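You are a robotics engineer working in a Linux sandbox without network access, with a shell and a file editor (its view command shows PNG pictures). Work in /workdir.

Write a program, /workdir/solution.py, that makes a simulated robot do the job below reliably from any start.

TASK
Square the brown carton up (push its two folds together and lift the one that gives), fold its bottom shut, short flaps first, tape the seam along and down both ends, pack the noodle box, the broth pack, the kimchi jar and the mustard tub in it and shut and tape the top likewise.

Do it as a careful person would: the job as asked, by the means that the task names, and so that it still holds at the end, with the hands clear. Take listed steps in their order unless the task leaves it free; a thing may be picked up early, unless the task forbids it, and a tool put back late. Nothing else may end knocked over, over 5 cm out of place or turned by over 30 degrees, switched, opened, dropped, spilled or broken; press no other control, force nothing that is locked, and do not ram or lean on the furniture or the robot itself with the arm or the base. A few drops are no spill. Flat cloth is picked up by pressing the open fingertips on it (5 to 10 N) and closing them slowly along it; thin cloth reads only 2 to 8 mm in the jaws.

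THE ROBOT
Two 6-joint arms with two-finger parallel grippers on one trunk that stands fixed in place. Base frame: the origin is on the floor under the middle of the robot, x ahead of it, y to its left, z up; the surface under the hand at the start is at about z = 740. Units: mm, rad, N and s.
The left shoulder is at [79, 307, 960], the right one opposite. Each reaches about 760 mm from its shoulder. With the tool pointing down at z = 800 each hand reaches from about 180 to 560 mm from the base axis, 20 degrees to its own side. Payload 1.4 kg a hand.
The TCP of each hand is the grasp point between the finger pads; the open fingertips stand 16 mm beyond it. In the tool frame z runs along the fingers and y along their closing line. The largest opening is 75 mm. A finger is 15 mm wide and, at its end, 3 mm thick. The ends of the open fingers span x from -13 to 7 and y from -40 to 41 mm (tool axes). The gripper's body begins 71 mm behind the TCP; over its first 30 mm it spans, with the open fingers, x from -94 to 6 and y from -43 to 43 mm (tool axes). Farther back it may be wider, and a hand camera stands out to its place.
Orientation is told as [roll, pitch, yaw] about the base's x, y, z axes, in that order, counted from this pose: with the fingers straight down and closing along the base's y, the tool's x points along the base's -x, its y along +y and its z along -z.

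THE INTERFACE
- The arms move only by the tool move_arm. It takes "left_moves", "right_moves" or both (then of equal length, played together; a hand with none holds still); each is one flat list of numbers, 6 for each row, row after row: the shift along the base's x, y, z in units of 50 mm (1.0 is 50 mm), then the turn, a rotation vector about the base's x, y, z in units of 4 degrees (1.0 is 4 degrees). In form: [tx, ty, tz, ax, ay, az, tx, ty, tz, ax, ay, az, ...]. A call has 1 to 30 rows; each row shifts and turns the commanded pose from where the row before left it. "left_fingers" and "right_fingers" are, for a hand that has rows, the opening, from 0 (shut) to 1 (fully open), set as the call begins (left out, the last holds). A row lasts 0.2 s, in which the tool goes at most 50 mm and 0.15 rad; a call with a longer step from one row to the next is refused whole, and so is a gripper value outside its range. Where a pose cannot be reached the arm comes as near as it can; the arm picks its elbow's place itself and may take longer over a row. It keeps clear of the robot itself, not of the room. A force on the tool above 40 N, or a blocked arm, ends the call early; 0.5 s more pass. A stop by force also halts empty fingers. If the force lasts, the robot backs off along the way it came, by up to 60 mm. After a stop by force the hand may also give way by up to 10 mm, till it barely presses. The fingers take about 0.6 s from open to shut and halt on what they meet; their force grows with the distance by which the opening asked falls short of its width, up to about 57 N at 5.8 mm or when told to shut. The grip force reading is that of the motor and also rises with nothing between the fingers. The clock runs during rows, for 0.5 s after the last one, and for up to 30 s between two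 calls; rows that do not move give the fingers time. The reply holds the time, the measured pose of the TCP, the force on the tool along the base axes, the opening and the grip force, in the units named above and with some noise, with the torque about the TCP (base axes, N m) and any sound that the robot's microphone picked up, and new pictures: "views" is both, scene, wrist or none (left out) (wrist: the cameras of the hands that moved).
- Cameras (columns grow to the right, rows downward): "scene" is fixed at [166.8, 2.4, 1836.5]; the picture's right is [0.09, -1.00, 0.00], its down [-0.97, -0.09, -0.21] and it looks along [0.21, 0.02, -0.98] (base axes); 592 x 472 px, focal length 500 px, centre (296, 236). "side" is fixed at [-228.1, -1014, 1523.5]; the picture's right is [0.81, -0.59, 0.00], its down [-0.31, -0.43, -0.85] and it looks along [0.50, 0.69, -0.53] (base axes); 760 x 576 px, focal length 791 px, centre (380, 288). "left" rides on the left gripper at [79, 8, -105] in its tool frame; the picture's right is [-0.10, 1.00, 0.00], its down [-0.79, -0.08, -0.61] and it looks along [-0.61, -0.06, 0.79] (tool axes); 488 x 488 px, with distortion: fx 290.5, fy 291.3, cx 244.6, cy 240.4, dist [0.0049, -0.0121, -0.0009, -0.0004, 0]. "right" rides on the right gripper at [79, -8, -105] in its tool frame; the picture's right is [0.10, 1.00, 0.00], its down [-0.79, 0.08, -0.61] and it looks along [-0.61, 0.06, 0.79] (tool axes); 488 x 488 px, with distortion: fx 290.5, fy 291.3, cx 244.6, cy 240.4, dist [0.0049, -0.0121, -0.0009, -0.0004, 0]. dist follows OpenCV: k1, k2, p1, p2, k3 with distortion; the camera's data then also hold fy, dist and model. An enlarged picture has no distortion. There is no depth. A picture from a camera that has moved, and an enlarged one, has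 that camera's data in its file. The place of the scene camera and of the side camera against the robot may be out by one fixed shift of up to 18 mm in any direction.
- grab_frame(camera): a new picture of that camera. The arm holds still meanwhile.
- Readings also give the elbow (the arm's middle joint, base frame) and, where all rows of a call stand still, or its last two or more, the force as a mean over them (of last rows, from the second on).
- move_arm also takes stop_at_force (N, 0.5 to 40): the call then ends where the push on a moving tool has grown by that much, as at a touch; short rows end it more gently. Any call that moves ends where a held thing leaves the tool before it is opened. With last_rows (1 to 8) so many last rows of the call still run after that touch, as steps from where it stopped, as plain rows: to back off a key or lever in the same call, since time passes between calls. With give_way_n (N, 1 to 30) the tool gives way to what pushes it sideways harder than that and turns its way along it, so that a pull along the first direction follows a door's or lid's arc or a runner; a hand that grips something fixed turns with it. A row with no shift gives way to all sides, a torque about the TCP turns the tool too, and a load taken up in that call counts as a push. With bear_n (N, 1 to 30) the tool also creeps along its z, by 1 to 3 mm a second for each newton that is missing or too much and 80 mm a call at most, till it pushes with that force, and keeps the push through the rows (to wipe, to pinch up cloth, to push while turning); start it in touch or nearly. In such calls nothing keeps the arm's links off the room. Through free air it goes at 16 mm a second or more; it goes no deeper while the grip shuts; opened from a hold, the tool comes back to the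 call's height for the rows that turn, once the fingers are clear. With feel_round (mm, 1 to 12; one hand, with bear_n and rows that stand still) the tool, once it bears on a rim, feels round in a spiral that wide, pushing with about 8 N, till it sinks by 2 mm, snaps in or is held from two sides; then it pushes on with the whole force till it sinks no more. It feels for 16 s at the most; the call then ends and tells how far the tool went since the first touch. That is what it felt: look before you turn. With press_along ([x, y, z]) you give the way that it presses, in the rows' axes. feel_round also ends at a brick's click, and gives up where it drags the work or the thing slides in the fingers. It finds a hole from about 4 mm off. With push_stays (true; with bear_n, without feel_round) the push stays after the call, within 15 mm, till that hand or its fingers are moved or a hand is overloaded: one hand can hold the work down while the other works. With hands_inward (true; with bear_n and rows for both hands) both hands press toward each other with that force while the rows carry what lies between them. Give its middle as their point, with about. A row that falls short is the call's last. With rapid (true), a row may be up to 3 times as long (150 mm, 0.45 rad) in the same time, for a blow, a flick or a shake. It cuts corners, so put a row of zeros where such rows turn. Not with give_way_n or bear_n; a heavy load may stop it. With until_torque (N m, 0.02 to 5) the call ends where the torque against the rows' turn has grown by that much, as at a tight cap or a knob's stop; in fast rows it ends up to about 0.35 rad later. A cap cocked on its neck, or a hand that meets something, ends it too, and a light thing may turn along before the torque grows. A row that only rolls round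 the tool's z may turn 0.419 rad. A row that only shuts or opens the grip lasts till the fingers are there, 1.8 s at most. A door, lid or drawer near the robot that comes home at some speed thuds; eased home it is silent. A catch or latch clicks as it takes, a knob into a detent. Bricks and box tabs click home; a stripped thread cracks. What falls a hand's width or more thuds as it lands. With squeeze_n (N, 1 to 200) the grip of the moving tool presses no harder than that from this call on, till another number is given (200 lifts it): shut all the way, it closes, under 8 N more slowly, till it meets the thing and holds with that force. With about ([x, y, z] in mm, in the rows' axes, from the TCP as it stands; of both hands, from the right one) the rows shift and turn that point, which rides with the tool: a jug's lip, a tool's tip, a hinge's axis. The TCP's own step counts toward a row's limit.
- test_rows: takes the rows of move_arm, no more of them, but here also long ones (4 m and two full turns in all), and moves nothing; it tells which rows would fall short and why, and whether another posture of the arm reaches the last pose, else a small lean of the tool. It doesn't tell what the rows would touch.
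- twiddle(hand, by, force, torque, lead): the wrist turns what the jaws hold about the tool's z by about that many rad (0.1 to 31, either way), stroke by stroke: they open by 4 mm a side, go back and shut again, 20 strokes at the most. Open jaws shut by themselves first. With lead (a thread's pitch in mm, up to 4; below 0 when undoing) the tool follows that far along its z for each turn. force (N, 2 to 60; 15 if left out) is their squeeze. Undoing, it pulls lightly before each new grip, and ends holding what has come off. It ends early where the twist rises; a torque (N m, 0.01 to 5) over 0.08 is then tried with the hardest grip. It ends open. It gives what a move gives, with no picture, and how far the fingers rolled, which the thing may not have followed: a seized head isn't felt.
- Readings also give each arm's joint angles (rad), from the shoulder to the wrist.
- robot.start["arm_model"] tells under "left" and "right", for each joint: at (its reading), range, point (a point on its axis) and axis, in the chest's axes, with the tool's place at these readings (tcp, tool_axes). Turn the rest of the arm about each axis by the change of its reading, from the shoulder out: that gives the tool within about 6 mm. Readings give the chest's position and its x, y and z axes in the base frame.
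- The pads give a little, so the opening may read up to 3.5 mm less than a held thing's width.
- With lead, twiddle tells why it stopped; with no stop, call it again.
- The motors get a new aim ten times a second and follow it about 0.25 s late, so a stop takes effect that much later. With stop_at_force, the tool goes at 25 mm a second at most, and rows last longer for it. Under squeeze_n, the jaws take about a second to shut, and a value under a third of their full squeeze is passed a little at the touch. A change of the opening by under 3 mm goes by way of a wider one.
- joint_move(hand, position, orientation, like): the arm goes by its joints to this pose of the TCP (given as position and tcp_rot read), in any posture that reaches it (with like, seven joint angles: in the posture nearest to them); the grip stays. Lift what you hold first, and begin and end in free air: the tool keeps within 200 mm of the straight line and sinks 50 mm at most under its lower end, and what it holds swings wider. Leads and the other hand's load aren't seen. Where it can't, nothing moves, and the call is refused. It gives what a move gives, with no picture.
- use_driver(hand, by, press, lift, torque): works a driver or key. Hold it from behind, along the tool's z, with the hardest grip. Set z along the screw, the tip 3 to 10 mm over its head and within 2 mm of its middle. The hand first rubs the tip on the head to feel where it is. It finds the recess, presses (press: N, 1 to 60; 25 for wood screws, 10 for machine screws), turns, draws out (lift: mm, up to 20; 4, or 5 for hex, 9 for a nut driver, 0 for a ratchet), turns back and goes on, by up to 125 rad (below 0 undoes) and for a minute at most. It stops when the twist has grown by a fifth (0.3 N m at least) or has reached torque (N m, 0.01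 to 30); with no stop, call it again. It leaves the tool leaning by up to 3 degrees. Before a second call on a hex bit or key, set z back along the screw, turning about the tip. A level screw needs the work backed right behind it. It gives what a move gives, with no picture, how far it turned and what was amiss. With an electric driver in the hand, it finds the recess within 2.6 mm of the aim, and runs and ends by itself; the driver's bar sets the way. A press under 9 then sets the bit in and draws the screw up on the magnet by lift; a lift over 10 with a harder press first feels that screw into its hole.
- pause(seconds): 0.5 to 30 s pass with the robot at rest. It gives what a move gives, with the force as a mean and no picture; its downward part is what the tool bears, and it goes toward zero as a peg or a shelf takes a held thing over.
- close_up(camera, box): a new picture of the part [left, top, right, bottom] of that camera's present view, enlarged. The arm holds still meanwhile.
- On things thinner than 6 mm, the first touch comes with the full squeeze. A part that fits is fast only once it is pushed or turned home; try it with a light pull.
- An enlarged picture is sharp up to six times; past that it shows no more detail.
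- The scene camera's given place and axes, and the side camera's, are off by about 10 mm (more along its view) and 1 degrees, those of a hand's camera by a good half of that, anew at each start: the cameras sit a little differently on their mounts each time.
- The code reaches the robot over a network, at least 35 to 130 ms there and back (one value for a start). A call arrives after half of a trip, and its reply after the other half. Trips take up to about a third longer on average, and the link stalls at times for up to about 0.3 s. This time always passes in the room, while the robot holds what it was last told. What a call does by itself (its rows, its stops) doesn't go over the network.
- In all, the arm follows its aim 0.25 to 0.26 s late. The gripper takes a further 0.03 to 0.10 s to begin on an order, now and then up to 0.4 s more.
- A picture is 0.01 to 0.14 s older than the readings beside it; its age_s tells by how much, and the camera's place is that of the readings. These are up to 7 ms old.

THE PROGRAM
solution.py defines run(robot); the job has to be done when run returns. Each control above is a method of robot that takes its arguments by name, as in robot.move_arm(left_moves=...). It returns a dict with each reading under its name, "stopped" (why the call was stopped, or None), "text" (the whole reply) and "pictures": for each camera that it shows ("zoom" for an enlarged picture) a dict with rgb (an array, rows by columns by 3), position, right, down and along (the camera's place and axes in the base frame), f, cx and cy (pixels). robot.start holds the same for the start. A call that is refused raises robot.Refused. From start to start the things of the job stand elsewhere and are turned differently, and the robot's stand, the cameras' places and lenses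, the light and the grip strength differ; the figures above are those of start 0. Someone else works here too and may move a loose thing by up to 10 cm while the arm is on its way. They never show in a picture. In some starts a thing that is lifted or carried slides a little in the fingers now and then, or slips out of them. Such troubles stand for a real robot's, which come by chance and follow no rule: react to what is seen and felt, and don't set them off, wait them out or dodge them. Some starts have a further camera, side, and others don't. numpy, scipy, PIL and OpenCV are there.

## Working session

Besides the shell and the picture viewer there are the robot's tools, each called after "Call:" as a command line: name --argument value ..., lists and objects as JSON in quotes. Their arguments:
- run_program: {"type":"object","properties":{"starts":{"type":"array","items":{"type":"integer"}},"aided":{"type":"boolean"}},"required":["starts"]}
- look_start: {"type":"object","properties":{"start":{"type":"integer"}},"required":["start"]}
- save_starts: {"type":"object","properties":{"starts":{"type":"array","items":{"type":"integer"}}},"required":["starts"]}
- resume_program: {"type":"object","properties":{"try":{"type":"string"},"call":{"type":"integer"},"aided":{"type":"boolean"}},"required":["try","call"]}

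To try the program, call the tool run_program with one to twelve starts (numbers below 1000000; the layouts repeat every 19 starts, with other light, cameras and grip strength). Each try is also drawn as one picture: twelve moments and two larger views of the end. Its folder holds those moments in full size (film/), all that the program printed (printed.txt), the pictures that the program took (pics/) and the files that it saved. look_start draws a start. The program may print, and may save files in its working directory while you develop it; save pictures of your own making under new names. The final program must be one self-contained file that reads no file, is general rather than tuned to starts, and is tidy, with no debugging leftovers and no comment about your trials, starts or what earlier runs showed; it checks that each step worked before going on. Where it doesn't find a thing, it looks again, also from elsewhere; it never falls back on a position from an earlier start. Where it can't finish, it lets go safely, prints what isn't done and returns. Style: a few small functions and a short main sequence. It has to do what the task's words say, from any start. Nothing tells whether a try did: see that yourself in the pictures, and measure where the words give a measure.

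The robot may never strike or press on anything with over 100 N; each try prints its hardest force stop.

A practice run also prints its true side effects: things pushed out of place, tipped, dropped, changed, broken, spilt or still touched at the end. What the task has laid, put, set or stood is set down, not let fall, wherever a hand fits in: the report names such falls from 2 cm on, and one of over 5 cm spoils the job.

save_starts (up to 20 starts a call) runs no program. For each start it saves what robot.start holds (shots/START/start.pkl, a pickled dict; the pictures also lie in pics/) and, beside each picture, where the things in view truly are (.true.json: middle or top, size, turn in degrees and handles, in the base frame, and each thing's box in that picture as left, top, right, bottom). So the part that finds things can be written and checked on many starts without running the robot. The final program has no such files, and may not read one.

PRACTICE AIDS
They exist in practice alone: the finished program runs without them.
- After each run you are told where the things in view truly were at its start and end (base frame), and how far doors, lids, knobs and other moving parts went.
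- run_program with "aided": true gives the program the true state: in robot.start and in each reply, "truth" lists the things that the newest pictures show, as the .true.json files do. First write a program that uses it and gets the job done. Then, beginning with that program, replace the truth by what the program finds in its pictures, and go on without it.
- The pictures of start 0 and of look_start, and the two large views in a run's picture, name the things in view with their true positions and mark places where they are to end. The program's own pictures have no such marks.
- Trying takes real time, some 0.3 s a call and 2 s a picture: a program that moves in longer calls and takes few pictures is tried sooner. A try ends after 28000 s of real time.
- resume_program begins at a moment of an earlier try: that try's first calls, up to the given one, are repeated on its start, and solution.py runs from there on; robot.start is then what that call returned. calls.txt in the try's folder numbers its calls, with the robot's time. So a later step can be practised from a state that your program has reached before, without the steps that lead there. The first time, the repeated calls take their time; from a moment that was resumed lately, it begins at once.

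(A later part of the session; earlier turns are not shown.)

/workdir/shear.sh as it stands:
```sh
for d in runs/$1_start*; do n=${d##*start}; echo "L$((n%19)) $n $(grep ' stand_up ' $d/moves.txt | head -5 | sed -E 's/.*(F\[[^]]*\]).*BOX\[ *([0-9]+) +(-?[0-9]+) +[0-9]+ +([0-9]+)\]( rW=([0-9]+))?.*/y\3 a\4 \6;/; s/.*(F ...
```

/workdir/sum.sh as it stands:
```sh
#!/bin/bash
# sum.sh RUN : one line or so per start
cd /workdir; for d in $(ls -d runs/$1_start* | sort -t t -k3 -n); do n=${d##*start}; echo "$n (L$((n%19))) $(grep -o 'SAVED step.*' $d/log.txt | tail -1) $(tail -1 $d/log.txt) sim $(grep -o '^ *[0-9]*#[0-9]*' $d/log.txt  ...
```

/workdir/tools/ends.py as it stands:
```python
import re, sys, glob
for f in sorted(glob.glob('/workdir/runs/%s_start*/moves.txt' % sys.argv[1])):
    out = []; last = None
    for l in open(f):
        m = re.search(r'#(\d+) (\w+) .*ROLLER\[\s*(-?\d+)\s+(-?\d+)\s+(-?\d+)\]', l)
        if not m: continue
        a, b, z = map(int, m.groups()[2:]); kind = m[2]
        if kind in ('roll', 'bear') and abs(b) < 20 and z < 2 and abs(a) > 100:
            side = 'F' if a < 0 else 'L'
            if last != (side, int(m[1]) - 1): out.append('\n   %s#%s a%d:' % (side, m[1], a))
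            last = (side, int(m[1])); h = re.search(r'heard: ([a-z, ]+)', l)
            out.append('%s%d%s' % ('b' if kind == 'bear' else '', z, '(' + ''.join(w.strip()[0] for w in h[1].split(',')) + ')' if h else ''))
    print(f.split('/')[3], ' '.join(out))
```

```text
truly, at the end (base frame, mm): brown carton middle [462.0, -103.0, 797.0], turned -42.0 degrees; noodle box middle [420.0, -143.0, 764.0], turned -44.0 degrees; brown carton inside top [411.0, -160.0, 748.0], turned -42.0 degrees; broth pack middle [384.0, -191.0, 775.0], turned 139.0 degrees; mustard tub middle [388.0, -187.0, 827.0], turned -134.0 degrees; tie ring middle [358.0, 535.0, 746.0], turned -45.0 degrees; splash pan middle [375.0, 360.0, 749.0], turned -78.0 degrees; kimchi pot middle [165.0, -795.0, 763.0], turned -90.0 degrees; pickled radish pot middle [255.0, -795.0, 763.0], turned -90.0 degrees; bean sprout pot middle [345.0, -795.0, 763.0], turned -90.0 degrees; brown carton back wall middle [363.0, -220.0, 797.0], turned to 91.8 degrees (shut 90.0, open 0.0); brown carton back top flap middle [388.0, -192.0, 853.0], turned to 90.3 degrees (shut 90.0, open 0.0); cup washer foot middle [535.0, 485.0, 759.0], turned -90.0 degrees; black bean pot middle [165.0, -885.0, 763.0], turned -90.0 degrees; seaweed pot middle [255.0, -885.0, 763.0], turned -90.0 degrees
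truly, parts that move: brown carton front bottom flap turns from 90 (shut) to 0 (open) degrees: 0 at the start, -1.2 to 90.8 on the way, 90 at the end; brown carton left bottom flap turns from 90 (shut) to 0 (open) degrees: 0 at the start, -1.2 to 161.6 on the way, 89.7 at the end; brown carton back bottom flap turns from 90 (shut) to 0 (open) degrees: 0 at the start, -37.4 to 90.8 on the way, 90 at the end; brown carton left wall turns from 90 (shut) to 0 (open) degrees: 2 at the start, 2 to 135 on the way, 88.2 at the end; brown carton right bottom flap turns from 90 (shut) to 0 (open) degrees: -0 at the start, -0 to 160.8 on the way, 89.7 at the end; brown carton back wall turns from 90 (shut) to 0 (open) degrees: 178 at the start, 45 to 178 on the way, 91.8 at the end; brown carton right wall turns from 90 (shut) to 0 (open) degrees: 2 at the start, 2 to 135 on the way, 88.2 at the end; brown carton left top flap turns from 90 (shut) to 0 (open) degrees: 0 at the start, -1.6 to 152.6 on the way, 94.1 at the end
Mishap: stopped in row 11 (right hand): the held thing left the tool; the commanded pose is now the measured one
Mishap: the right hand cannot grip the broth pack
Mishap: the right hand cannot grip the broth pack
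Mishap: the right hand cannot grip the broth pack

start 92: the program ran to its end; ended at 1210 s after 579 calls; force stops 0; side effects: none; picture: runs/081_start92/film.png
truly, at the start (base frame, mm): brown carton middle [305.0, -181.0, 742.0], turned -86.0 degrees; noodle box middle [423.0, 191.0, 757.0], turned 87.0 degrees; brown carton inside top [256.0, -184.0, 818.0], turned -86.0 degrees; broth pack middle [367.0, 9.0, 772.0], turned 45.0 degrees; kimchi jar middle [210.0, 10.0, 770.0], turned 156.0 degrees; mustard tub middle [519.0, 44.0, 760.0], turned -37.0 degrees; brown carton back wall middle [317.0, -330.0, 751.0], turned to 178.0 degrees (shut 90.0, open 0.0); brown carton back bottom flap middle [223.0, -337.0, 751.0], turned to 0.0 degrees (shut 90.0, open 0.0); brown carton right wall middle [320.0, -365.0, 744.0], turned to 2.0 degrees (shut 90.0, open 0.0); brown carton left wall middle [302.0, -146.0, 748.0], turned to 2.0 degrees (shut 90.0, open 0.0); brown carton back top flap middle [410.0, -323.0, 751.0], turned to 0.0 degrees (shut 90.0, open 0.0); brown carton front bottom flap middle [212.0, -188.0, 742.0], turned to 0.0 degrees (shut 90.0, open 0.0); brown carton right bottom flap middle [230.0, -372.0, 744.0], turned to -0.0 degrees (shut 90.0, open 0.0); brown carton left bottom flap middle [213.0, -153.0, 748.0], turned to 0.0 degrees (shut 90.0, open 0.0); brown carton front top flap middle [399.0, -173.0, 742.0], turned to 0.0 degrees (shut 90.0, open 0.0); brown carton left top flap middle [392.0, -139.0, 748.0], turned to 0.0 degrees (shut 90.0, open 0.0)
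truly, at the end (base frame, mm): brown carton middle [446.0, -113.0, 797.0], turned -35.0 degrees; brown carton inside top [402.0, -176.0, 748.0], turned -35.0 degrees; broth pack middle [380.0, -208.0, 775.0], turned -36.0 degrees; kimchi jar middle [414.0, -162.0, 811.0], turned -59.0 degrees; mustard tub middle [381.0, -201.0, 827.0], turned -143.0 degrees; tie ring middle [258.0, 435.0, 746.0], turned -45.0 degrees; red tape gun middle [356.0, -515.0, 769.0], turned 7.0 degrees; brown carton back wall middle [363.0, -242.0, 797.0], turned to 92.5 degrees (shut 90.0, open 0.0); splash pan middle [275.0, 260.0, 749.0], turned -78.0 degrees; cup washer foot middle [435.0, 385.0, 759.0], turned -90.0 degrees; brown carton back top flap middle [385.0, -211.0, 853.0], turned to 90.2 degrees (shut 90.0, open 0.0); brown carton right top flap middle [464.0, -221.0, 846.0], turned to 94.4 degrees (shut 90.0, open 0.0)
truly, parts that move: brown carton back wall turns from 90 (shut) to 0 (open) degrees: 178 at the start, 45 to 178 on the way, 92.5 at the end; brown carton back bottom flap turns from 90 (shut) to 0 (open) degrees: 0 at the start, -31.8 to 90.6 on the way, 90 at the end; brown carton right wall turns from 90 (shut) to 0 (open) degrees: 2 at the start, 2 to 135.1 on the way, 87.5 at the end; brown carton left wall turns from 90 (shut) to 0 (open) degrees: 2 at the start, 2 to 135.1 on the way, 87.5 at the end; brown carton back top flap turns from 90 (shut) to 0 (open) degrees: 0 at the start, -0.5 to 90.4 on the way, 90.2 at the end; brown carton front bottom flap turns from 90 (shut) to 0 (open) degrees: 0 at the start, -1.4 to 90.5 on the way, 90 at the end; brown carton right bottom flap turns from 90 (shut) to 0 (open) degrees: -0 at the start, -0 to 159.9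 on the way, 89.7 at the end; brown carton left bottom flap turns from 90 (shut) to 0 (open) degrees: 0 at the start, 0 to 158.2 on the way, 89.7 at the end
Mishap: the tape tore

start 94: the program ran to its end; ended at 1136 s after 542 calls; force stops 0; side effects: none; picture: runs/081_start94/film.png
truly, at the start (base frame, mm): brown carton middle [286.0, -141.0, 742.0], turned -59.0 degrees; noodle box middle [278.0, 154.0, 757.0], turned 15.0 degrees; brown carton inside top [244.0, -167.0, 818.0], turned -59.0 degrees; broth pack middle [210.0, 42.0, 772.0], turned 109.0 degrees; kimchi jar middle [428.0, 83.0, 770.0], turned 166.0 degrees; mustard tub middle [452.0, 171.0, 760.0], turned -173.0 degrees; brown carton back wall middle [364.0, -269.0, 751.0], turned to 178.0 degrees (shut 90.0, open 0.0); tie ring middle [258.0, 485.0, 746.0], turned -45.0 degrees; brown carton back top flap middle [444.0, -221.0, 751.0], turned to 0.0 degrees (shut 90.0, open 0.0); brown carton left wall middle [268.0, -111.0, 748.0], turned to 2.0 degrees (shut 90.0, open 0.0); brown carton back bottom flap middle [283.0, -318.0, 751.0], turned to 0.0 degrees (shut 90.0, open 0.0); splash pan middle [275.0, 310.0, 749.0], turned -78.0 degrees; brown carton front top flap middle [366.0, -92.0, 742.0], turned to 0.0 degrees (shut 90.0, open 0.0); brown carton right top flap middle [459.0, -253.0, 744.0], turned to -0.0 degrees (shut 90.0, open 0.0); brown carton left top flap middle [345.0, -64.0, 748.0], turned to 0.0 degrees (shut 90.0, open 0.0); cup washer foot middle [435.0, 435.0, 759.0], turned -90.0 degrees
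truly, at the end (base frame, mm): brown carton middle [448.0, -102.0, 797.0], turned -36.0 degrees; noodle box middle [417.0, -149.0, 764.0], turned 144.0 degrees; brown carton inside top [404.0, -164.0, 748.0], turned -36.0 degrees; broth pack middle [390.0, -198.0, 775.0], turned 148.0 degrees; kimchi jar middle [419.0, -150.0, 811.0], turned 151.0 degrees; mustard tub middle [391.0, -196.0, 827.0], turned 82.0 degrees; red tape gun middle [355.0, -485.0, 769.0], turned 13.0 degrees; splash pan middle [275.0, 310.0, 749.0], turned -78.0 degrees; cup washer foot middle [435.0, 435.0, 759.0], turned -90.0 degrees; brown carton back wall middle [361.0, -228.0, 797.0], turned to 91.0 degrees (shut 90.0, open 0.0); brown carton back top flap middle [383.0, -197.0, 853.0], turned to 90.4 degrees (shut 90.0, open 0.0); pickled radish pot middle [155.0, -845.0, 763.0], turned -90.0 degrees; bean sprout pot middle [245.0, -845.0, 763.0], turned -90.0 degrees; kimchi pot middle [65.0, -845.0, 763.0], turned -90.0 degrees; brown carton right top flap middle [464.0, -208.0, 846.0], turned to 95.2 degrees (shut 90.0, open 0.0)
truly, parts that move: brown carton back wall turns from 90 (shut) to 0 (open) degrees: 178 at the start, 45 to 178 on the way, 91 at the end; brown carton back top flap turns from 90 (shut) to 0 (open) degrees: 0 at the start, -2.3 to 90.8 on the way, 90.4 at the end; brown carton left wall turns from 90 (shut) to 0 (open) degrees: 2 at the start, 2 to 135.1 on the way, 89 at the end; brown carton back bottom flap turns from 90 (shut) to 0 (open) degrees: 0 at the start, -33.5 to 90.9 on the way, 90 at the end; brown carton front top flap turns from 90 (shut) to 0 (open) degrees: 0 at the start, -29.7 to 90.8 on the way, 90.6 at the end; brown carton right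 top flap turns from 90 (shut) to 0 (open) degrees: -0 at the start, -0 to 157.8 on the way, 95.2 at the end; brown carton left top flap turns from 90 (shut) to 0 (open) degrees: 0 at the start, 0 to 155.1 on the way, 96.4 at the end; brown carton front bottom flap turns from 90 (shut) to 0 (open) degrees: 0 at the start, 0 to 90.6 on the way, 90 at the end
```

```bash
cd /workdir; cp -r src old/src_081; W=170 ./sum.sh 081 | cut -c1-200 | head -120; ./shear.sh 081; python3 tools/ends.py 081
```

```text
78 (L2) SAVED step 15 real time 1953 sim 1252#549
     129#48 pick_up l kimchi jar (2.00,[ 0  0 37],R) 875 None FAILED Failed the kimchi jar is not where it was
79 (L3) SAVED step 15 real time 1697 sim 1153#548
     675#317 pack broth pack FAILED Failed stopped in row 16 (right hand): the held thing left the tool; the commanded pose is now the measured one
80 (L4) SAVED step 15 real time 1680 sim 1079#506
81 (L5) SAVED step 15 real time 1670 sim 1122#521
82 (L6) SAVED step 15 real time 2362 sim 1455#692
     401#190 down_last_end  FAILED Failed a pose was out of reach
     893#430 pick_up r kimchi jar (0.00,[ 0  0 41],R) 965.50 FAILED Failed the kimchi jar is not where it was
     959#462 pack kimchi jar FAILED Failed stopped in row 12 (right hand): the held thing left the tool; the commanded pose is now the measured one
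83 (L7) SAVED step 15 real time 2072 sim 1270#601
     1048#473 down_last_end  FAILED Failed the tape tore
84 (L8) SAVED step 15 real time 1660 sim 1094#527
88 (L12) SAVED step 15 real time 2160 sim 1460#700
     674#302 pack broth pack FAILED Failed stopped in row 15 (left hand): the held thing left the tool; the commanded pose is now the measured one
     744#337 pick_up r broth pack (0.00,[ 0  0 45],R) 965.50 FAILED Failed the fingers missed the broth pack
     811#372 pick_up l broth pack (0.70,[ 4 -0 25],R) 875 FAILED Failed a pose was out of reach
     1003#475 pack kimchi jar FAILED Failed stopped in row 8 (right hand): the held thing left the tool; the commanded pose is now the measured one
     1376#650 put_down  FAILED Failed stopped in row 30 (right hand): the held thing left the tool; the commanded pose is now the measured one
89 (L13) SAVED step 15 real time 1749 sim 1142#533
     618#288 pick_up r broth pack (0.00,[ 0  0 45],R) 965.50 FAILED Failed the broth pack is not where it was
90 (L14) SAVED step 15 real time 2304 sim 1505#689
     684#312 pack broth pack FAILED Failed stopped in row 11 (right hand): the held thing left the tool; the commanded pose is now the measured one
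     772#353 pack broth pack FAILED Failed the right hand cannot grip the broth pack
92 (L16) SAVED step 15 real time 1871 sim 1210#579
     1013#460 down_last_end  FAILED Failed the tape tore
94 (L18) SAVED step 15 real time 1753 sim 1136#542
L2 78 y-132 a88 92; ; y-132 a90 ; y-169 a90 89; y-167 a89 91;  short 5N
L3 79 ; ; y-168 a88 89; y-167 a89 89; y-166 a90 89;  short 5N
L4 80 ; ; y-162 a92 93; y-162 a92 ; y-158 a92 88;  short 4N
L5 81 ; ; y-116 a93 92; y-154 a94 ; y-148 a94 89;  short 5N
L6 82 y-31 a87 92; ; y-30 a89 ; y-121 a89 87; y-119 a89 88;  short 5N
L7 83 ; y-149 a84 91; y-152 a88 89; y-162 a89 88; y-158 a90 86;  short 7N
L8 84 y-30 a87 92; ; y-31 a92 93; y-80 a93 89; y-76 a93 86;  short 6N
L12 88 y-142 a84 92; y-143 a84 92; y-148 a88 ; y-162 a90 89; y-153 a89 87;  short 7N
L13 89 y-126 a87 92; ; y-130 a90 91; y-168 a89 89; y-162 a88 89;  short 4N
L14 90 ; y-117 a86 86; y-116 a86 78; y-160 a88 78; y-156 a88 76;  short 8N
L16 92 ; ; y-169 a89 88; y-176 a89 88; y-173 a89 87;  short 7N
L18 94 ; ; y-181 a90 ; y-170 a90 ; y-168 a90 ;  short 6N
081_start78 
   F#187 a-110: b-52 b-51 -50(r) -49 
   L#217 a128: b-11 b-10 b-14 -16(r) -16 -28 -38(r) -48 -48 -48 -49(s) 
   F#477 a-113: b-51 b-48 -47(r) -47 -38 -28(r) -19 -9(r) 
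   L#507 a126: b-11 b-14 b-17 -17(r) -16 -26 -37(r) -48 -48 -48 -49(s)
081_start79 
   F#193 a-133: b-50 -48(r) -47 -39 -29(r) -18 -8(r) 
   L#222 a135: b-14 -15(r) -16 -26(r) -37 -49(r) -49 -47 -45(s) 
   F#472 a-136: b-47 -48(r) -45 -36(r) -28 -18(r) -9 
   L#501 a138: b-17 -17 -17(r) -27 -37 -49(r) -49 -46(s)
081_start80 
   F#161 a-124: b-51 b-50 -50(r) -49 -38 -30(r) -18(r) -9 
   L#191 a127: b-11 b-15 -15(r) -16 -27 -37(r) -48 -48 -48 -48(s) 
   F#437 a-127: b-51 -46(r) -45 -38(r) -28 -19(r) -9 
   L#466 a129: b-12 b-15 -15(r) -16(r) -27 -37(r) -49 -49 -48(s)
081_start81 
   F#168 a-122: b-50 b-48 -46(r) -46 -38(r) -29 -19(r) -8 
   L#198 a129: b-10 b-15 -15(r) -17(r) -27 -38(r) -47 -47 -48 -47(s) 
   F#451 a-123: b-54(r) b-51 -51(sr) -48 -39 -28(r) -19 -10(r) 
   L#481 a136: b-16 -17(r) -18 -27 -38(r) -47 -48 -47 -46(s)
081_start82 
   F#153 a-112: b-54 b-51 -50(r) -48 -38 -29(r) -18 -9(r) 
   F#245 a-117: b-53 b-51 -50(r) -49 -38 -28(r) -19 -9(r) 
   L#275 a128: b-11 b-12 b-15 -16(r) -15(r) -28 -38 -48 -48 -48(r) -46(s) 
   F#613 a-111: b-54 b-51 -52(r) -49 -39 -29(r) -18 -9(r) 
   L#643 a129: b-13 b-16 -17 -16(r) -27 -37(r) -48 -48 -49 -48(s)
081_start83 
   F#162 a-130: b-51 -50(r) -48 -39 -27(r) -17(r) -9 
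   L#191 a130: b-11 b-14 -15(r) -15 -28(r) -38(r) -47 -48 -49 -46(s) 
   F#442 a-130: b-47 -46(r) -45 -37(r) -28 -19 -9(r) 
   L#471 a133: b-16 b-18 -18(sr) 
   F#531 a-136: b-51 -49(r) -47 -37(r) -28 -17(r) -10 
   L#560 a132: b-13 b-16 -16(r) -17 -27 -37(r) -48 -48 -48 -45(s)
081_start84 
   F#159 a-131: b-52 -51(r) -49 -39(r) -29 -18(r) -8 
   L#194 a129: b-12 b-12 b-15 -15(r) -15(r) -27 -37(r) -47 -49 -48(s) 
   F#457 a-134: b-49 -47(r) -45 -38(r) -28 -19 -9(r) 
   L#486 a129: b-12 b-14 b-15 -15(r) -15 -26(r) -38(r) -48 -48 -48(s)
081_start88 
   F#177 a-133: b-52 -50(r) -49 -39 -27(r) -18(r) -10 
   L#206 a128: b-13 b-16 -17(r) -15(r) -27 -38(r) -49 -49 -47 -47(s) 
   F#607 a-135: b-50(r) -49 -47 -38 -29(r) -18(r) -9 
   L#636 a131: b-14 b-16 -17(r) -17 -26 -37(r) -48 -49 -47(s)
081_start89 
   F#146 a-124: b-51 b-50 -49(r) -47 -39 -29(r) -19 -9(r) 
   L#176 a130: b-12 b-13 b-14 -16(r) -15 -27 -37(r) -46 -48 -49(s) 
   F#463 a-128: b-48 -46(r) -46 -38 -28(r) -19 -10(r) 
   L#492 a129: b-13 b-12 b-15 -16(r) -15 -27 -38(r) -48 -48 -49(s)
081_start90 
   F#165 a-130: b-51 -49(r) -49 -39 -28(r) -17(r) -8 
   L#194 a126: b-11 b-14 b-16 -16(r) -15 -27 -38 -48 -49 
   L#204 a111: -12 -19(r) -28 -38(r) -48 -49 -47 -46(s) 
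   F#619 a-130: b-49 -47(r) -45 -37(r) -28 -19 -10(r) 
   L#648 a131: b-12 b-15 -16(r) -16 -26(r) -37(r) -48 -48 -48 -46(s)
081_start92 
   F#176 a-129: b-48 -47(r) -46 -39(r) -28 -18(r) -9 
   L#205 a131: b-14(r) b-16 -16 -16 -27(r) -37 -48(r) -49 -48 -46(s) 
   F#430 a-132: b-50 -48(r) -46 -38(r) -29 -19(r) -10 
   L#459 a140: b-19 -19(sr) 
   F#509 a-132: b-50 -48(r) -46 -37(r) -28 -19(r) -9 
   L#538 a131: b-12 b-15 -16(r) -16 -28(r) -38(r) -48 -49 -48 -46(s)
081_start94 
   F#175 a-123: b-52 b-49 -48(r) -47 -39(r) -29 -18(r) -8 
   L#205 a147: b-19(r) -16 -17 -25(r) -36 -48(r) -48 -46 -46(s) 
   F#453 a-127: b-50 -46(r) -45 -36(r) -29 -19(r) -8 
   L#493 a154: b-12 b-15 -17(r) -17 -27 -37 -48 -48 -48(r) -44(s)
```

```bash
cd /workdir && cat src/tape.py
```

```text
# ---------------------------------------------------------------- taping

class Gun:
    """The tape gun. Its frame starts in the handle, with its length toward the roller."""

    ROLL, ROLLER, WEIGHT_AT, HALF_WIDTH, RADIUS = vec(130, 26, 0), vec(234, -35, 29), vec(118, 10, 29), 23, 10
    CARRY = vec(25, 0, 27), DOWN
    WORK = vec(50, 0, 27), aim(vec(0.4, 0, -1), X)

    def __init__(self, scene):
        self.scene, self.hand, self.grip, self.strip, self.lost = scene, scene.rig.right, None, None, False
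        self.place = self.home = self.search(Frame(scene.edge.at(150)[0], scene.carton.origin[1] - 300))
        self.hand.go(*self.hand.rise(960))

    def search(self, near):
        _, found = self.scene.search(self.hand, [GUN], [near.moved(a, b) for b in (0, -120, 120) for a in (0, 120)])
        check(found, 'the tape gun is not in sight')
        return found

    def sight(self, grip, above):
        """Look at the gun from above a grip; gives how far it lies from where it was thought to lie."""
        hand, place = self.hand, self.place
        hand.go(*hand.route(place.world(grip[0]) + above * Z, place.axes @ grip[1], TABLE + 27 + above, TCP), jaws=OPENING)
        seen = self.scene.close_view(hand).find(GUN, place, 130, 20, 3) or self.search(place)
        self.place = Frame(*seen.origin[:2], seen.azimuth, np.clip(seen.origin[2], TABLE - 2, TABLE + 8))
        return seen.distance(place)

    def seize(self, grip):
        """Close in on the handle by the hand's camera and grip it."""
        hand = self.hand
        check([self.sight(grip, above) for above in (75, 75, 40)][-1] < 15, 'the tape gun is not where it was')
        if self.grip is None and self.place.distance(self.home) > 35:
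            self.home = self.place
        hand.go(self.lying(self.place, grip, 0), jaws=50, speed=80)
        hand.grip(0, rows=5, squeeze_n=200)
        check(17 < hand.width < 27, 'the fingers missed the tape gun')
        self.grip, self.strip = grip, None
        hand.holds, hand.weight, hand.centre = 'tape gun', 3.8, grip[1].T @ (self.WEIGHT_AT - grip[0])

    def lying(self, place, grip, lift):
        P = place.world(grip[0]) + lift * Z
        return self.hand.pose(P, self.hand.leaned(P, place.axes @ grip[1], TCP), point=TCP)

    def release(self):
        """Set the gun down at its place."""
        hand, place = self.hand, self.place
        hand.go(self.lying(place, self.grip, 12), speed=120)
        hand.weight = 0
        hand.go(self.lying(place, self.grip, -1), speed=40)
        hand.grip(60)
        hand.holds = None
        hand.go(self.lying(place, self.grip, 100))

    def lay(self, goal, grip=CARRY):
        """Shift the gun just above the table, and turn it about its roll, mostly toward the end of the way."""
        self.seize(grip)
        start, self.place = self.place, Frame(*goal.origin[:2], goal.azimuth, self.place.origin[2])
        first, last = start.moved(*self.ROLL), self.place.moved(*self.ROLL)
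        way = [first.toward(last, t).moved(by=(last.azimuth - first.azimuth) * (t * t - t)) for t in np.linspace(0, 1, 8)]
        self.hand.go(*[self.lying(roll.moved(*-self.ROLL), grip, 14) for roll in way], speed=120)
        self.release()

    def recover(self):
        """Find the gun if it has fallen, and bring it to the ready place with the grip that the wrist can reach."""
        if self.lost:
            ready = self.ready_place()
            self.place = self.search(self.place.moved(*self.WEIGHT_AT[:2] / 2)).facing(ready.azimuth + 30, 360)
            twist = self.place.azimuth - azimuth_of(self.place.origin - SHOULDER['right'])
            self.lay(ready, self.WORK if twist > 95 else self.CARRY)
            self.lost = False

    def ready_place(self):
        """Where the gun must lie for the wrist to grip it the other way round, as taping needs."""
        x, y, _ = self.home.world(self.ROLL) - SHOULDER['right']
        y = min(y + 30, self.scene.station.origin[1] - SHOULDER['right'][1] - 260)
        x = min(x, np.sqrt(480 ** 2 - y ** 2))
        return Frame(*SHOULDER['right'][:2] + (x, y), azimuth_of((x, y)) + 66).moved(*-self.ROLL)

    def take(self):
        """Pick the gun up for taping."""
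        self.recover()
        ready = self.ready_place()
        if self.place.distance(ready) < 40:
            self.sight(self.WORK, 75)
        if self.place.distance(ready) > 40 or not -8 < self.place.azimuth - ready.azimuth < 25:
            self.lay(ready)
        self.seize(self.WORK)
        self.hand.go(self.lying(self.place, self.WORK, 60), self.lying(self.place, self.WORK, 150), speed=150)

    def put_down(self):
        """Take the gun away from the strip that it was laying, if any, and lay it in its place."""
        if self.strip:
            self.hand.go(self.strip.waiting())
            self.hand.go(*self.hand.swing(self.lying(self.place, self.grip, 150)))
        self.release()
        self.hand.go(*self.hand.rise(930))

    def fell(self):
        """The gun has left the fingers, and will be looked for below where it was."""
        self.place = Frame(*self.hand.where(self.hand.centre)[:2], self.place.azimuth).moved(*-self.WEIGHT_AT[:2])
        self.lost = True


class Strip:
    """One strip of tape, laid by feel. Places are the roller's: along the seam, across it and above the flaps' hinges."""

    END, TOP, DEPTH = OUTER_LONG / 2 + Gun.RADIUS, CARD + Gun.RADIUS, -48

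    def __init__(self, gun, seam):
        self.hand, self.seam, self.tilt, self.drift = gun.hand, seam, 25, ZERO
        self.rips, self.attached = 0, False
        self.roller = Gun.WORK[1].T @ (Gun.ROLLER - Gun.WORK[0])

    def where(self):
        return self.seam.local(self.hand.where(self.roller))

    def axes(self, tilt):
        """The tool's axes with the gun standing on the seam, its handle leaning ahead by a tilt."""
        self.tilt, along = tilt, self.seam.along
        length, side = -cos(tilt) * Z - sin(tilt) * along, sin(tilt) * Z - cos(tilt) * along
        return np.column_stack([length, side, np.cross(length, side)]) @ Gun.WORK[1]

    def aim(self, place, tilt, push=ZERO):
        return self.hand.pose(self.seam.world(place), self.axes(tilt), self.seam.axes @ push, self.roller)

    def waiting(self):
        return self.aim(vec(-60, 190, 1030 - self.seam.origin[2]), 25)

    def go(self, *steps, speed=70):
        self.hand.go(*[self.aim(vec(*place), tilt) for *place, tilt in steps], speed=speed)

    def feel(self, place, tilt, push, tries=6):
        return self.seam.local(self.hand.bear(self.seam.world(place), self.axes(tilt), self.seam.axes @ push, self.roller, tries))

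    def gauge(self, inward, face):
        """Ease off a face of the carton whose place is known, and correct the roller's place in the hand by it."""
        self.hand.go(self.aim(self.where() - self.drift, self.tilt, 2 * inward), speed=60)
        error = np.clip((self.where() - face) @ inward, -30, 30) * inward
        self.roller = self.roller - self.hand.axes.T @ self.seam.axes @ error

    def listen(self):
        """The tape rips off the roll once for each two centimetres that stick; True where it was heard to snap."""
        heard = [sound for sound in self.hand.rig.listen() if sound in ('rip', 'snap')]
        self.rips += heard.count('rip')
        self.attached = heard[-1] == 'rip' if heard else self.attached
        return 'snap' in heard

    def roll(self, steps, inward, force):
        """Roll through places on a face of the carton, pressing on it."""
        start = self.where()
        self.drift = level(self.drift, inward)
        for *place, tilt in steps:
            place = self.where() + level(place - self.where(), inward)
            self.hand.go(self.aim(place - self.drift, tilt, force * inward), speed=60)
            self.drift = np.clip(self.drift + level(self.where() - place, inward) / 2, -15, 15)
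            check(abs((self.where() - start) @ inward) < 30, 'the tape gun ran off the carton')
            check(not self.listen() or self.where()[2] < -30, 'the tape tore')

    def stick(self, steps, inward, force, enough):
        """Roll till enough tape has stuck, if need be again a little to either side."""
        for sidestep in (0, 9, -18):
            if sidestep:
                *first, tilt = steps[0]
                off, self.seam = self.where() - 14 * inward, self.seam.moved(b=sidestep)
                self.go((*off - self.drift, self.tilt), (*off + level(first - off, inward) - self.drift, tilt))
                self.roll(steps[:1], inward, force)
            self.roll(steps, inward, force)
            if self.rips >= enough:
                self.rips = 0
                return
        raise Failed('the tape did not stick')

    def line_up(self):
        """Find the seam: touch the top beside it, and then the long wall twice with the end of the roller."""
        self.go((-72, 52, 75, 18), (-72, 52, 42, 18), speed=180)
        self.feel(vec(-72, 52, 28), 18, -6 * Z)
        self.gauge(-Z, self.TOP * Z)
        touches, beside = [], 150
        self.go((-72, 52, 35, 18), (-72, beside, 35, 20), speed=180)
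        for along in (-72, 55):
            self.go((along, beside, -18, 20), speed=200)
            touches.append(self.feel(vec(along, beside - 16, -18), 20, -2.5 * Y, 5))
            beside = touches[-1][1] + 26
            self.go((along, beside, -18, 20))
        wall = Frame(*self.seam.world(np.mean(touches, 0))[:2], self.seam.azimuth + azimuth_of(touches[1] - touches[0]), self.seam.origin[2])
        self.seam = wall.moved(wall.local(self.seam.origin)[0], -Gun.HALF_WIDTH - OUTER_SHORT / 2)

    def up_first_end(self):
        self.go((-165, 125, -18, 12), (-165, 0, self.DEPTH, 10), speed=180)
        self.feel(vec(-140, 0, self.DEPTH), 10, 2.5 * X)
        self.stick([(0, 0, z, 10) for z in (self.DEPTH, *np.linspace(self.DEPTH + 1, -9, 5))], X, 6.5, 2)
        self.gauge(X, -self.END * X)

    def onto_top(self):
        self.go((-130, 0, -5, 10), (-128, 0, 26, 14), (-99, 0, 26, 18), (-99, 0, 15, 18))
        self.drift = ZERO
        self.along_top(-99, -99, -86, -72, enough=2)

    def along_top(self, *places, enough=1):
        self.stick([(along, 0, 0, np.interp(along, (-30, 55, 97), (18, 43, 50))) for along in places], -Z, 6.5, enough)

    def down_last_end(self):
        self.gauge(-Z, self.TOP * Z)
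        for out in (146, 168):
            self.go((self.where()[0], 0, 28, 50), (out, 0, 28, 50), (out, 0, -16, 50))
            self.drift = np.clip(self.where() - (out, 0, -16), -10, 10)
            if self.drift[2] < 5:
                break
        self.feel(vec(self.where()[0] - 8, 0, -16) - self.drift, 50, -1.5 * X, 7)
        self.roll([(0, 0, -17, 50)], -X, 3.5)
        self.stick([(0, 0, z, 50) for z in (*np.linspace(-17, self.DEPTH, 4), self.DEPTH)], -X, 6, 2)

    def cut(self):
        """Tip the gun onto its blade till the tape is heard to snap."""
        for tilt in (44, 36, 28, 20):
            if self.attached:
                self.roll([(0, 0, self.DEPTH, tilt)], -X, 4)

    def withdraw(self):
        """Take the gun off whichever face it is on, and up."""
        place = self.where()
        off = place + 18 * unit(np.r_[place[:2] * (abs(place[:2]) > (100, 80)), 1])
        self.go((*off, self.tilt), (*off[:2], max(off[2], 30), self.tilt), (*place[:2], max(off[2], 70), min(self.tilt, 35)), speed=100)


def hold_both_flaps(hand, seam):
    """Press both long flaps shut, one with each finger; gives the push that must be aimed for to hold the carton."""
    R = aim(slant(-seam.along, 42), seam.along)
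    hand.go(*hand.swing(hand.pose(seam.at(20, 0, 110), R)), jaws=OPENING)
    hand.go(*[hand.pose(seam.at(20, 0, z), R, -push * Z) for z, push in ((55, 0), (25, 5), (12, 10))], speed=60)
    push = -(22 - np.clip(hand.read('force')[2] - 13, 0, 14)) * Z
    hand.go(hand.pose(seam.at(20), R, push), jaws=41, speed=25)
    check(-12 < seam.local(hand.where())[2] < 16, 'the long flaps would not shut')
    return push


def change_hold(hand, seam, push):
    """Take the hand off the seam and out of the gun's way; gives the aims that then hold the carton behind the gun."""
    R, P = aim(slant(-seam.along, 42), seam.along), seam.at(-35, -36)
    ways = (turn(Z, azimuth) @ X for azimuth in range(-95, -40, 5))
    Q = next((Q for Q in (aim(slant(way, 46), -way) for way in ways) if hand.reaches(P, Q)), R)
    hand.go(hand.pose(seam.at(20), R), hand.pose(seam.at(20, 0, 35), R), hand.pose(seam.at(0, -90, 40), Q), speed=120)
    return [hand.pose(P + 25 * Z, Q), hand.pose(P + 2 * Z, Q), hand.pose(P, Q, 3 * seam.along + push)]


def lay_strip(rig, strip):
    """Up one end, along the top and down the other end, while the left hand holds the carton."""
    push = hold_both_flaps(rig.left, strip.seam)
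    strip.line_up()
    rig.listen()
    strip.up_first_end()
    strip.onto_top()
    hold = change_hold(rig.left, strip.seam, push)
    for first in (-57, -15, 27):
        strip.along_top(first, first + 14, first + 28)
    rig.left.go(*hold, speed=60)
    strip.along_top(68, 82, 97)
    strip.down_last_end()
    strip.cut()


def tape(scene, height, squeeze):
    """Turn the carton so that the gun's handle will pass the left arm, and tape its seam."""
    turn_to(scene, height, azimuth_of(SHOULDER['left'] - scene.station.origin) + 17, squeeze)
    rig, gun, shut = scene.rig, scene.gun, standing(height + CARD)
    scene.state = shut + folded(height, 49, 49)
    gun.take()
    gun.strip = strip = Strip(gun, scene.carton.moved(z=height))
    rig.right.go(*rig.right.swing(strip.waiting()), speed=150)
    try:
        lay_strip(rig, strip)
    finally:
        strip.withdraw()
        rig.left.relax()
        rig.left.go(*rig.left.rise(TABLE + height + 75), jaws=OPENING, speed=100)
        rig.park(rig.left)
    check(strip.listen() or not strip.attached, 'the tape was not cut')
    persist(scene, put_gun_aside)
    scene.find_carton(shut)
    check(scene.is_shut(), 'the flaps did not stay shut')


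def put_gun_aside(scene):
    gun = scene.gun
    gun.put_down() if gun.hand.holds else gun.recover()


def put_gun_back(scene):
    gun = scene.gun
    gun.recover()
    gun.lay(gun.home)
    gun.sight(gun.CARRY, 75)
    scene.rig.park()
    check(gun.place.distance(gun.home) < 25 and abs(gun.place.azimuth - gun.home.azimuth) < 15, 'the tape gun is not back in its place')
```

```bash
cd /workdir && cat src/motion.py src/main.py
```

```text
class Hand:
    """One arm. Its joints are springs, so it is aimed past where it is to be by what its loads bend it.

    An aim is a pair of the TCP's position and axes; p and R are the last one given.
    """

    def __init__(self, rig, side):
        self.rig, self.side, self.sign = rig, side, 1 if side == 'left' else -1
        self.weight, self.centre, self.mount, self.table = 0.0, TCP, ZERO, TABLE
        self.holds = self.source = None
        self.rest = chain(side, vec(self.sign * 1.1, -0.25, 1.65, 1.35, 0, 0))[1]
        self.sync()

    def read(self, name):
        return np.array(self.rig.last[self.side + '_' + name], float)

    @property
    def axes(self):
        return Rotation.from_euler('xyz', self.read('tcp_rot')).as_matrix() @ DOWN

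    @property
    def width(self):
        return float(self.read('grip_width'))

    @property
    def parked(self):
        return norm(self.p - self.rest[0]) < 30

    def where(self, point=TIP):
        return self.read('position') + self.axes @ point

    def outward(self, P):
        return unit((P - SHOULDER[self.side]) * (1, 1, 0))

    def reaches(self, P, R, point=TIP, margin=0):
        return slack(self.side, P - R @ point, R) > 0.06 + margin / 150

    def leaned(self, P, R, point=TIP):
        """Axes R, leaned outward as far as it takes to reach P with them."""
        choices = (turn(np.cross(self.outward(P), Z), lean) @ R for lean in range(0, 60, 3))
        return next((Q for Q in choices if self.reaches(P, Q, point)), R)

    def pose(self, P, R, push=ZERO, point=TIP):
        """The aim that brings a point of the tool to P, with axes R, while it pushes there with this force."""
        bend = np.zeros(6)
        for _ in range(2):
            q = posture(self.side, P, R, point, bend)
            hinges, (p, Q) = chain(self.side, q)
            forces = [(P, push), (p + Q @ self.centre, self.weight * Z)]
            bend = vec(*[sum(axis @ np.cross(at - place, f) for at, f in forces) for axis, place in hinges]) / STIFFNESS
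        return chain(self.side, q + bend)[1]

    def line(self, A, B, R, point=TIP):
        """The aims on the straight way from A to B."""
        return [self.pose(P, self.leaned(P, R, point), point=point) for P in np.linspace(A, B, 2 + int(norm(B - A) / 40))]

    def swing(self, goal, start=None):
        """The aims on the way to a goal when each joint turns evenly."""
        a, b = joints(self.side, *(start or (self.p, self.R))), joints(self.side, *goal)
        steps = 1 + int(abs(b - a).max() / 0.25)
        return [chain(self.side, a + (b - a) * k / steps)[1] for k in range(1, steps)] + [goal]

    def rise(self, height, point=TIP):
        """The aims straight up to a height."""
        here = self.where(point)
        return self.line(here, vec(*here[:2], height), self.axes, point)[1:] if here[2] < height - 5 else [(self.p, self.R)]

    def route(self, P, R, height, point=TIP):
        """The aims up to a height, across and down to P."""
        up, down = self.rise(height, point), self.line(vec(*P[:2], max(height, P[2])), P, R, point)
        return up + self.swing(down[0], up[-1]) + down[1:]

    def sync(self):
        """Work the aim out from the readings; right only where the tool touches nothing."""
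        self.p, self.R = self.pose(self.where(TCP), self.axes, point=TCP)

    def relax(self):
        """Stop pushing."""
        self.go(self.pose(self.where(), self.axes), speed=100)

    def go(self, *aims, jaws=None, **options):
        return self.rig.play({self: list(aims)}, {self: jaws}, **options)

    def shift(self, d, **options):
        return self.go((self.p + d, self.R), **options)

    def leave(self, d, **options):
        """Go by d into free air."""
        self.shift(d, **options)
        self.sync()

    def settle(self, P, R, point=TIP):
        """Bring a point of the free tool closely to P."""
        self.go(self.pose(P, R, point=point), speed=80)
        self.sync()
        self.go(self.pose(P, R, point=point), speed=60)

    def touch(self, d, force):
        """Feel along d; True where the tool seemed to meet something."""
        return not self.shift(d, speed=15, stop_at_force=force)

    def lower(self, drop, force, **options):
        """Creep down till the tool presses with a force, which it must within a drop; gives where its tip then is."""
        heights = [self.where()[2]]
        while len(heights) < 2 or heights[-2] - heights[-1] > force:
            check(heights[0] - heights[-1] < drop, 'the %s hand met nothing under it' % self.side)
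            self.grip(None, 9, bear_n=force, press_along=DOWNWARD, **options)
            heights.append(self.where()[2])
        self.sync()
        return self.where()

    def bear(self, P, R, push, point=TIP, tries=6):
        """From P on, go the way of a push until something takes it; gives where the point then is."""
        way = unit(push)
        for _ in range(tries):
            p, Q = self.pose(P, R, push, point)
            self.go((p, Q), speed=50)
            free, F = self.pose(P, R, point=point)
            gone, give = (self.where(point) - P) @ way, (p + Q @ point - free - F @ point) @ way
            if gone < 0.35 * give:
                return self.where(point)
            P = P + gone * way
        raise Failed('the %s hand did not meet the carton' % self.side)

    def grip(self, jaws, rows=4, **options):
        self.go(*[(self.p, self.R)] * rows, jaws=jaws, **options)


class Rig:
    """Both arms, and what the robot has heard."""

    def __init__(self, robot):
        self.robot, self.last, self.heard = robot, robot.start, []
        self.hands = self.left, self.right = Hand(self, 'left'), Hand(self, 'right')

    def play(self, paths, jaws=None, speed=220.0, spin=38.0, patience=8, **options):
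        """Take the hands through their aims together (mm/s, degrees/s). False where a touch ended it."""
        tracks, call = self.tracks(paths, speed, spin), dict(options)
        for hand, track in tracks.items():
            call[hand.side + '_moves'] = [float(v) for (p0, R0), (p1, R1) in zip(track, track[1:31])
                                          for v in np.r_[(p1 - p0) / 50, rotvec(R1 @ R0.T) / (4 * RAD)]]
            if jaws and jaws.get(hand) is not None:
                call[hand.side + '_fingers'] = min(jaws[hand] / OPENING, 1.0)
        self.last = self.robot.move_arm(**call)
        self.heard += ' '.join(line for line in self.last['text'].split('\n') if 'heard' in line).replace(',', ' ').split()
        if self.last['stopped']:
            self.sync(*tracks)
            check('stop_at_force' in options, self.last['stopped'])
            return False
        short = {m[1]: (int(m[2]), float(m[3])) for m in re.finditer(r'(\w+) hand out of reach.*?row (\d+).*?short by ([\d.]+) mm', self.last['text'])}
        row = min([30, len(track) - 1] + [row for row, _ in short.values()])
        for hand, track in tracks.items():
            (p0, R0), (p1, R1) = track[row - 1:row + 1]
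            back = min(short.get(hand.side, (0, 0))[1] / max(norm(p1 - p0), 1), 1)
            hand.p, hand.R = p1 + back * (p0 - p1), cv2.Rodrigues(back * rotvec(R0 @ R1.T))[0] @ R1
        ended = row == len(track) - 1
        check(all(miss < (6 if ended else 60) and patience for _, miss in short.values()), 'a pose was out of reach')
        rest = {hand: track[row + 1:] for hand, track in tracks.items()}
        return ended or self.play(rest, jaws, speed * 1.01, spin * 1.01, patience - bool(short), **options)

    @staticmethod
    def tracks(paths, speed, spin):
        """The aims of each hand, row by row."""
        tracks = {hand: [(hand.p, hand.R)] for hand in paths}
        for k in range(max(map(len, paths.values()))):
            legs = {hand: (tracks[hand][-1], nearest(hand.side, *path[min(k, len(path) - 1)])) for hand, path in paths.items()}
            seconds = max(max(norm(p1 - p0) / speed, norm(rotvec(R1 @ R0.T)) / (spin * RAD)) for (p0, R0), (p1, R1) in legs.values())
            shares = np.linspace(0, 1, 1 + max(1, int(np.ceil(seconds / 0.2))))[1:]
            for hand, ((p0, R0), (p1, R1)) in legs.items():
                w = rotvec(R1 @ R0.T)
                tracks[hand] += [nearest(hand.side, p0 + (p1 - p0) * t, cv2.Rodrigues(w * t)[0] @ R0) for t in shares]
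        return tracks

    def both(self, aim_of, *steps, **options):
        """Take both hands through the aims that a function gives for each hand and step."""
        self.play({hand: [aim_of(hand, *step) for step in steps] for hand in self.hands}, **options)

    def gather(self, aim_of, step, left, right):
        """Swing both hands to such an aim, with their jaws open this wide."""
        self.play({hand: hand.swing(aim_of(hand, *step)) for hand in self.hands}, {self.left: left, self.right: right})

    def squeeze(self, aim_of, first, steps, force, speed):
        """Press the fingertips toward each other at a first step, and keep up that force through the others."""
        self.both(aim_of, (*first, 24, 0))
        self.both(aim_of, (*first, 0, 0), (*first, 0, force), speed=40)
        self.both(aim_of, *[(*step, 0, force) for step in [first] * 8 + steps], speed=speed, bear_n=force, hands_inward=True)
        self.both(aim_of, (*steps[-1], 0, 0), (*steps[-1], 30, 0), speed=50)
        self.sync()

    def park(self, *hands):
        """Swing hands, or else both, to their sides, out of the scene camera's view of the table."""
        away = {hand: hand.swing(hand.rest) for hand in hands or self.hands if not hand.parked}
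        if away:
            self.play(away)
            self.sync(*away)

    def sync(self, *hands):
        for hand in hands or self.hands:
            hand.sync()

    def pause(self, seconds):
        self.last = self.robot.pause(seconds=seconds)

    def listen(self):
        """The sounds heard since the last listening."""
        heard, self.heard = self.heard, []
        return heard

    def picture(self, camera):
        return self.robot.grab_frame(camera=camera)['pictures'][camera]


# ---------------------------------------------------------------- the job

TRIES = 6


def back_off(scene):
    """After a mishap: set down what is still held, and take the hands up and away."""
    scene.rig.pause(1)
    for hand in scene.rig.hands:
        if hand.holds and hand.width > 15:
            put_back(hand) if hand.holds in GROCERIES else scene.gun.put_down()
        elif hand.holds in scene.things:
            scene.fallen[hand.holds] = Frame(*hand.where()[:2])
        elif hand.holds == 'tape gun':
            scene.gun.fell()
        hand.holds, hand.weight = None, 0
        if not hand.parked:
            hand.relax()
            hand.grip(max(hand.width + 12, 30))
            hand.leave(-45 * hand.axes[:, 2], speed=100)
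            hand.go(*hand.rise(TABLE + scene.shape.size[2] + 60))
    scene.things.update({name: None for name in scene.fallen if name in scene.things})
    scene.rig.park()


def worked(scene, step, *args):
    try:
        step(scene, *args)
        return True
    except (Failed, scene.rig.robot.Refused) as mishap:
        print('Mishap:', mishap)
        return False


def attempt(scene, step, *args):
    """Do a step; after a mishap, back off and give False."""
    if worked(scene, step, *args):
        return True
    check(any(worked(scene, back_off) for _ in range(4)), 'the hands could not back off')
    return False


def persist(scene, step, *args):
    """Do a step that checks itself; if it fails, look again and repeat it."""
    for _ in range(TRIES):
        if attempt(scene, step, *args):
            return
        if scene.station:
            scene.find_carton()
    raise Failed('it failed %d times' % TRIES)


def change(scene, after, step, *args):
    """Do a step till the carton is seen in the state that it should leave it in."""
    before = scene.state
    for _ in range(TRIES):
        scene.find_carton(*((after, before) if attempt(scene, step, *args) else (before, after)))
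        if scene.state is after:
            return
    raise Failed('the carton stayed as it was')


def survey(scene):
    """Place the scene camera, and find the carton, the groceries, the table's limits and the tape gun."""
    scene.place_camera()
    scene.look()
    flat = scene.view.find(FLAT, scene.carton, 300)
    check(flat, 'the flat carton is not in sight')
    scene.carton = Frame(*flat.origin[:2], flat.azimuth)
    scene.find_limits()
    scene.find_decoys()
    scene.mark_bare(FLAT, scene.carton)
    scene.find_groceries()
    scene.gun = Gun(scene)
    choose_station(scene)


JOB = [('find the things', persist, survey),
       ('square the carton up', change, lying(UPTURNED), square_up),
       ('stand it bottom up', change, standing(UPTURNED + FLAP), stand_up, UPTURNED),
       ('fold the short bottom flaps', persist, fold_short_flaps, UPTURNED),
       ('fold the long bottom flaps', persist, fold_long_flaps, UPTURNED),
       ('tape the bottom', persist, tape, UPTURNED, 6),
       ('turn the carton over', turn_over),
       *[('pack the ' + name, persist, pack, name) for name in PACKING],
       ('fold the short top flaps', persist, fold_short_flaps, UPRIGHT),
       ('fold the long top flaps', persist, fold_long_flaps, UPRIGHT),
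       ('tape the top', persist, tape, UPRIGHT, 9),
       ('put the tape gun back', persist, put_gun_back)]


def run(robot):
    scene = Scene(Rig(robot))
    for k, (_, driver, *step) in enumerate(JOB):
        try:
            driver(scene, *step)
        except (Failed, robot.Refused) as mishap:
            print('Stopped, as %s. Not done: %s.' % (mishap, ', '.join(words for words, *_ in JOB[k:])))
            worked(scene, back_off)
            return
```

```bash
cd /workdir && cat mt.sh; grep -n "" runs/081_start83/log.txt | sed -n '/tape/,$p' | tail -50 | cut -c1-190
```

```text
#!/bin/bash
# mt.sh start t0 t1 : moves between two sim times, compact
cd /workdir; d=$(ls -d runs/*_start$1 | tail -1); [ -n "$RUN" ] && d=runs/${RUN}_start$1
awk -F'#' -v a=$2 -v b=$3 '$1>=a && $1<=b' $d/moves.txt | sed -E 's/w22//; s/ +/ /g; s/\[ /[/g; s/; the commanded.*one//; s/r tip\[[^]]*\] (F.*ROLLER)/\1/' | if [ -z "$ANG" ]; then sed -E 's/ [lrfb][WBT]=[0-9-]*//g'; else cat; fi | cut -c1-${W:-130}
175:1032#461 stick ((-15,0,0,22.41),(-1,0,0,26.53),(13,0,0,30.65)) [-0 -0 -1] 6.50 1 -> None F(399,-160,856|137)
176:1035#464 stick ((27,0,0,34.76),(41,0,0,38.88),(55,0,0,43.00)) [-0 -0 -1] 6.50 1 -> None F(399,-160,856|137)
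177:1042#468 stick ((68,0,0,45.17),(82,0,0,47.50),(97,0,0,50.00)) [-0 -0 -1] 6.50 1 -> None F(399,-160,856|137)
178:1043#469 gauge [-0 -0 -1] [ 0  0 14] -> None F(399,-160,856|137) roller[2 2 1] at[94 -1 13]
179:1047#472 bear r [299 -66 840] R [ 1 -1  0] [173  37  67] 7 -> [302 -69 838] 
180:1048#473 down_last_end  FAILED Failed the tape tore
181:1059#477 tape 115.50 9 FAILED Failed the tape tore
182:1079#486 put_down  -> None F(401,-623,745|41) w59.8
183:1087#491 back_off  -> None 
184:1087#492 find_carton  -> F(404,-160,740|139) h119 misfit 1.4 bT=90
185:1105#498 swivel 115.50 F(400,-170,740|145) 9 -> None 
186:1111#500 find_carton  -> F(400,-158,740|139) h119 misfit 1.4 bT=90
187:1115#502   wrist red tape F(403,-627,744|42) 0.94  true ([407.0, -621.0, 769.0], 41.0, 0)
188:1117#504   wrist red tape F(403,-627,745|42) 0.94  true ([407.0, -621.0, 769.0], 41.0, 0)
189:1119#506   wrist red tape F(402,-628,746|42) 0.90  true ([407.0, -621.0, 769.0], 41.0, 0)
190:1121#508   wrist red tape F(402,-628,746|42) 0.89  true ([407.0, -621.0, 769.0], 41.0, 0)
191:1125#510 seize ([50  0 27],R) -> None F(402,-628,746|42) w21.8
192:1127#511 take  -> None F(402,-628,746|42) w21.8
193:1145#516 hold_both_flaps l F(400,-158,856|139) -> [ -0  -0 -10] 
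194:1148#518 bear r [ 420 -245  884] R [ 0  0 -6] [172  35  66] 6 -> [ 411 -244  876] 
195:1149#519 gauge [-0 -0 -1] [ 0  0 14] -> None F(400,-158,856|139) roller[7 3 3] at[-66  54  14]
196:1154#524 bear r [ 366 -306  838] R [2 2 0] [179  38  69] 5 -> [ 380 -287  836] 
197:1159#528 bear r [ 279 -212  838] R [2 2 0] [179  38  69] 5 -> [ 291 -201  837] 
198:1161#529 line_up  -> None F(396,-162,856|136) roller[7 3 3] at[ 49 129 -22]
199:1165#531 bear r [ 497 -259  808] R [-2  2  0] [179  38  69] 6 -> [ 496 -255  805] 
200:1170#537 stick ((0,0,-48,10),(0,0,-47.00,10),(0,0,-37.50,10),(0,0,-28.00,10)) [1 0 0] 6.50 2 -> None F(396,-162,856|136)
201:1172#538 gauge [1 0 0] [-124   -0   -0] -> None F(396,-162,856|136) roller[ 5 13  2] at[-123    2   -9]
202:1178#543 stick ((-99,0,0,18.00),(-99,0,0,18.00),(-86,0,0,18.00),(-72,0,0,18.00)) [-0 -0 -1] 6.50 2 -> None F(396,-162,856|136)
203:1184#547 stick ((-57,0,0,18.00),(-43,0,0,18.00),(-29,0,0,18.29)) [-0 -0 -1] 6.50 1 -> None F(396,-162,856|136)
204:1188#550 stick ((-15,0,0,22.41),(-1,0,0,26.53),(13,0,0,30.65)) [-0 -0 -1] 6.50 1 -> None F(396,-162,856|136)
205:1192#553 stick ((27,0,0,34.76),(41,0,0,38.88),(55,0,0,43.00)) [-0 -0 -1] 6.50 1 -> None F(396,-162,856|136)
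206:1198#557 stick ((68,0,0,45.17),(82,0,0,47.50),(97,0,0,50.00)) [-0 -0 -1] 6.50 1 -> None F(396,-162,856|136)
207:1199#558 gauge [-0 -0 -1] [ 0  0 14] -> None F(396,-162,856|136) roller[-1  4 -0] at[95  1 13]
208:1203#561 bear r [298 -65 843] R [ 1 -1  0] [171  39  66] 7 -> [301 -71 839] 
209:1209#567 stick ((0,0,-17.00,50),(0,0,-27.33,50),(0,0,-37.67,50),(0,0,-48.00,50)) [-1 -0 -0] 6 2 -> None F(396,-162,856|136)
210:1209#567 down_last_end  -> None F(396,-162,856|136) roller[-1  4 -0] at[125  -1 -48]
211:1240#581 put_down  -> None F(402,-628,746|42) w59.8
212:1243#583 find_carton (,,,) -> F(409,-164,740|139) h119 misfit 1.9 bT=90
213:1243#583 is_shut  -> True 
214:1243#583 tape 115.50 9 -> None 
215:1245#584 ======== SAVED step 14
216:1249#586   wrist red tape F(408,-632,749|42) 0.97  true ([409.0, -624.0, 769.0], 42.0, 0)
217:1251#588   wrist red tape F(408,-632,747|42) 0.99  true ([409.0, -624.0, 769.0], 42.0, 0)
218:1253#590   wrist red tape F(409,-629,746|42) 0.91  true ([409.0, -624.0, 769.0], 42.0, 0)
219:1257#592 seize ([25  0 27],R) -> None F(409,-629,746|42) w21.8
220:1264#597 lay F(367,-583,740|7) -> None F(367,-583,746|7) w59.8
221:1266#599   wrist red tape F(372,-589,745|7) 0.98  true ([374.0, -582.0, 769.0], 6.0, 0)
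222:1270#601 ======== SAVED step 15
223:DONE
224:real time 2072
```

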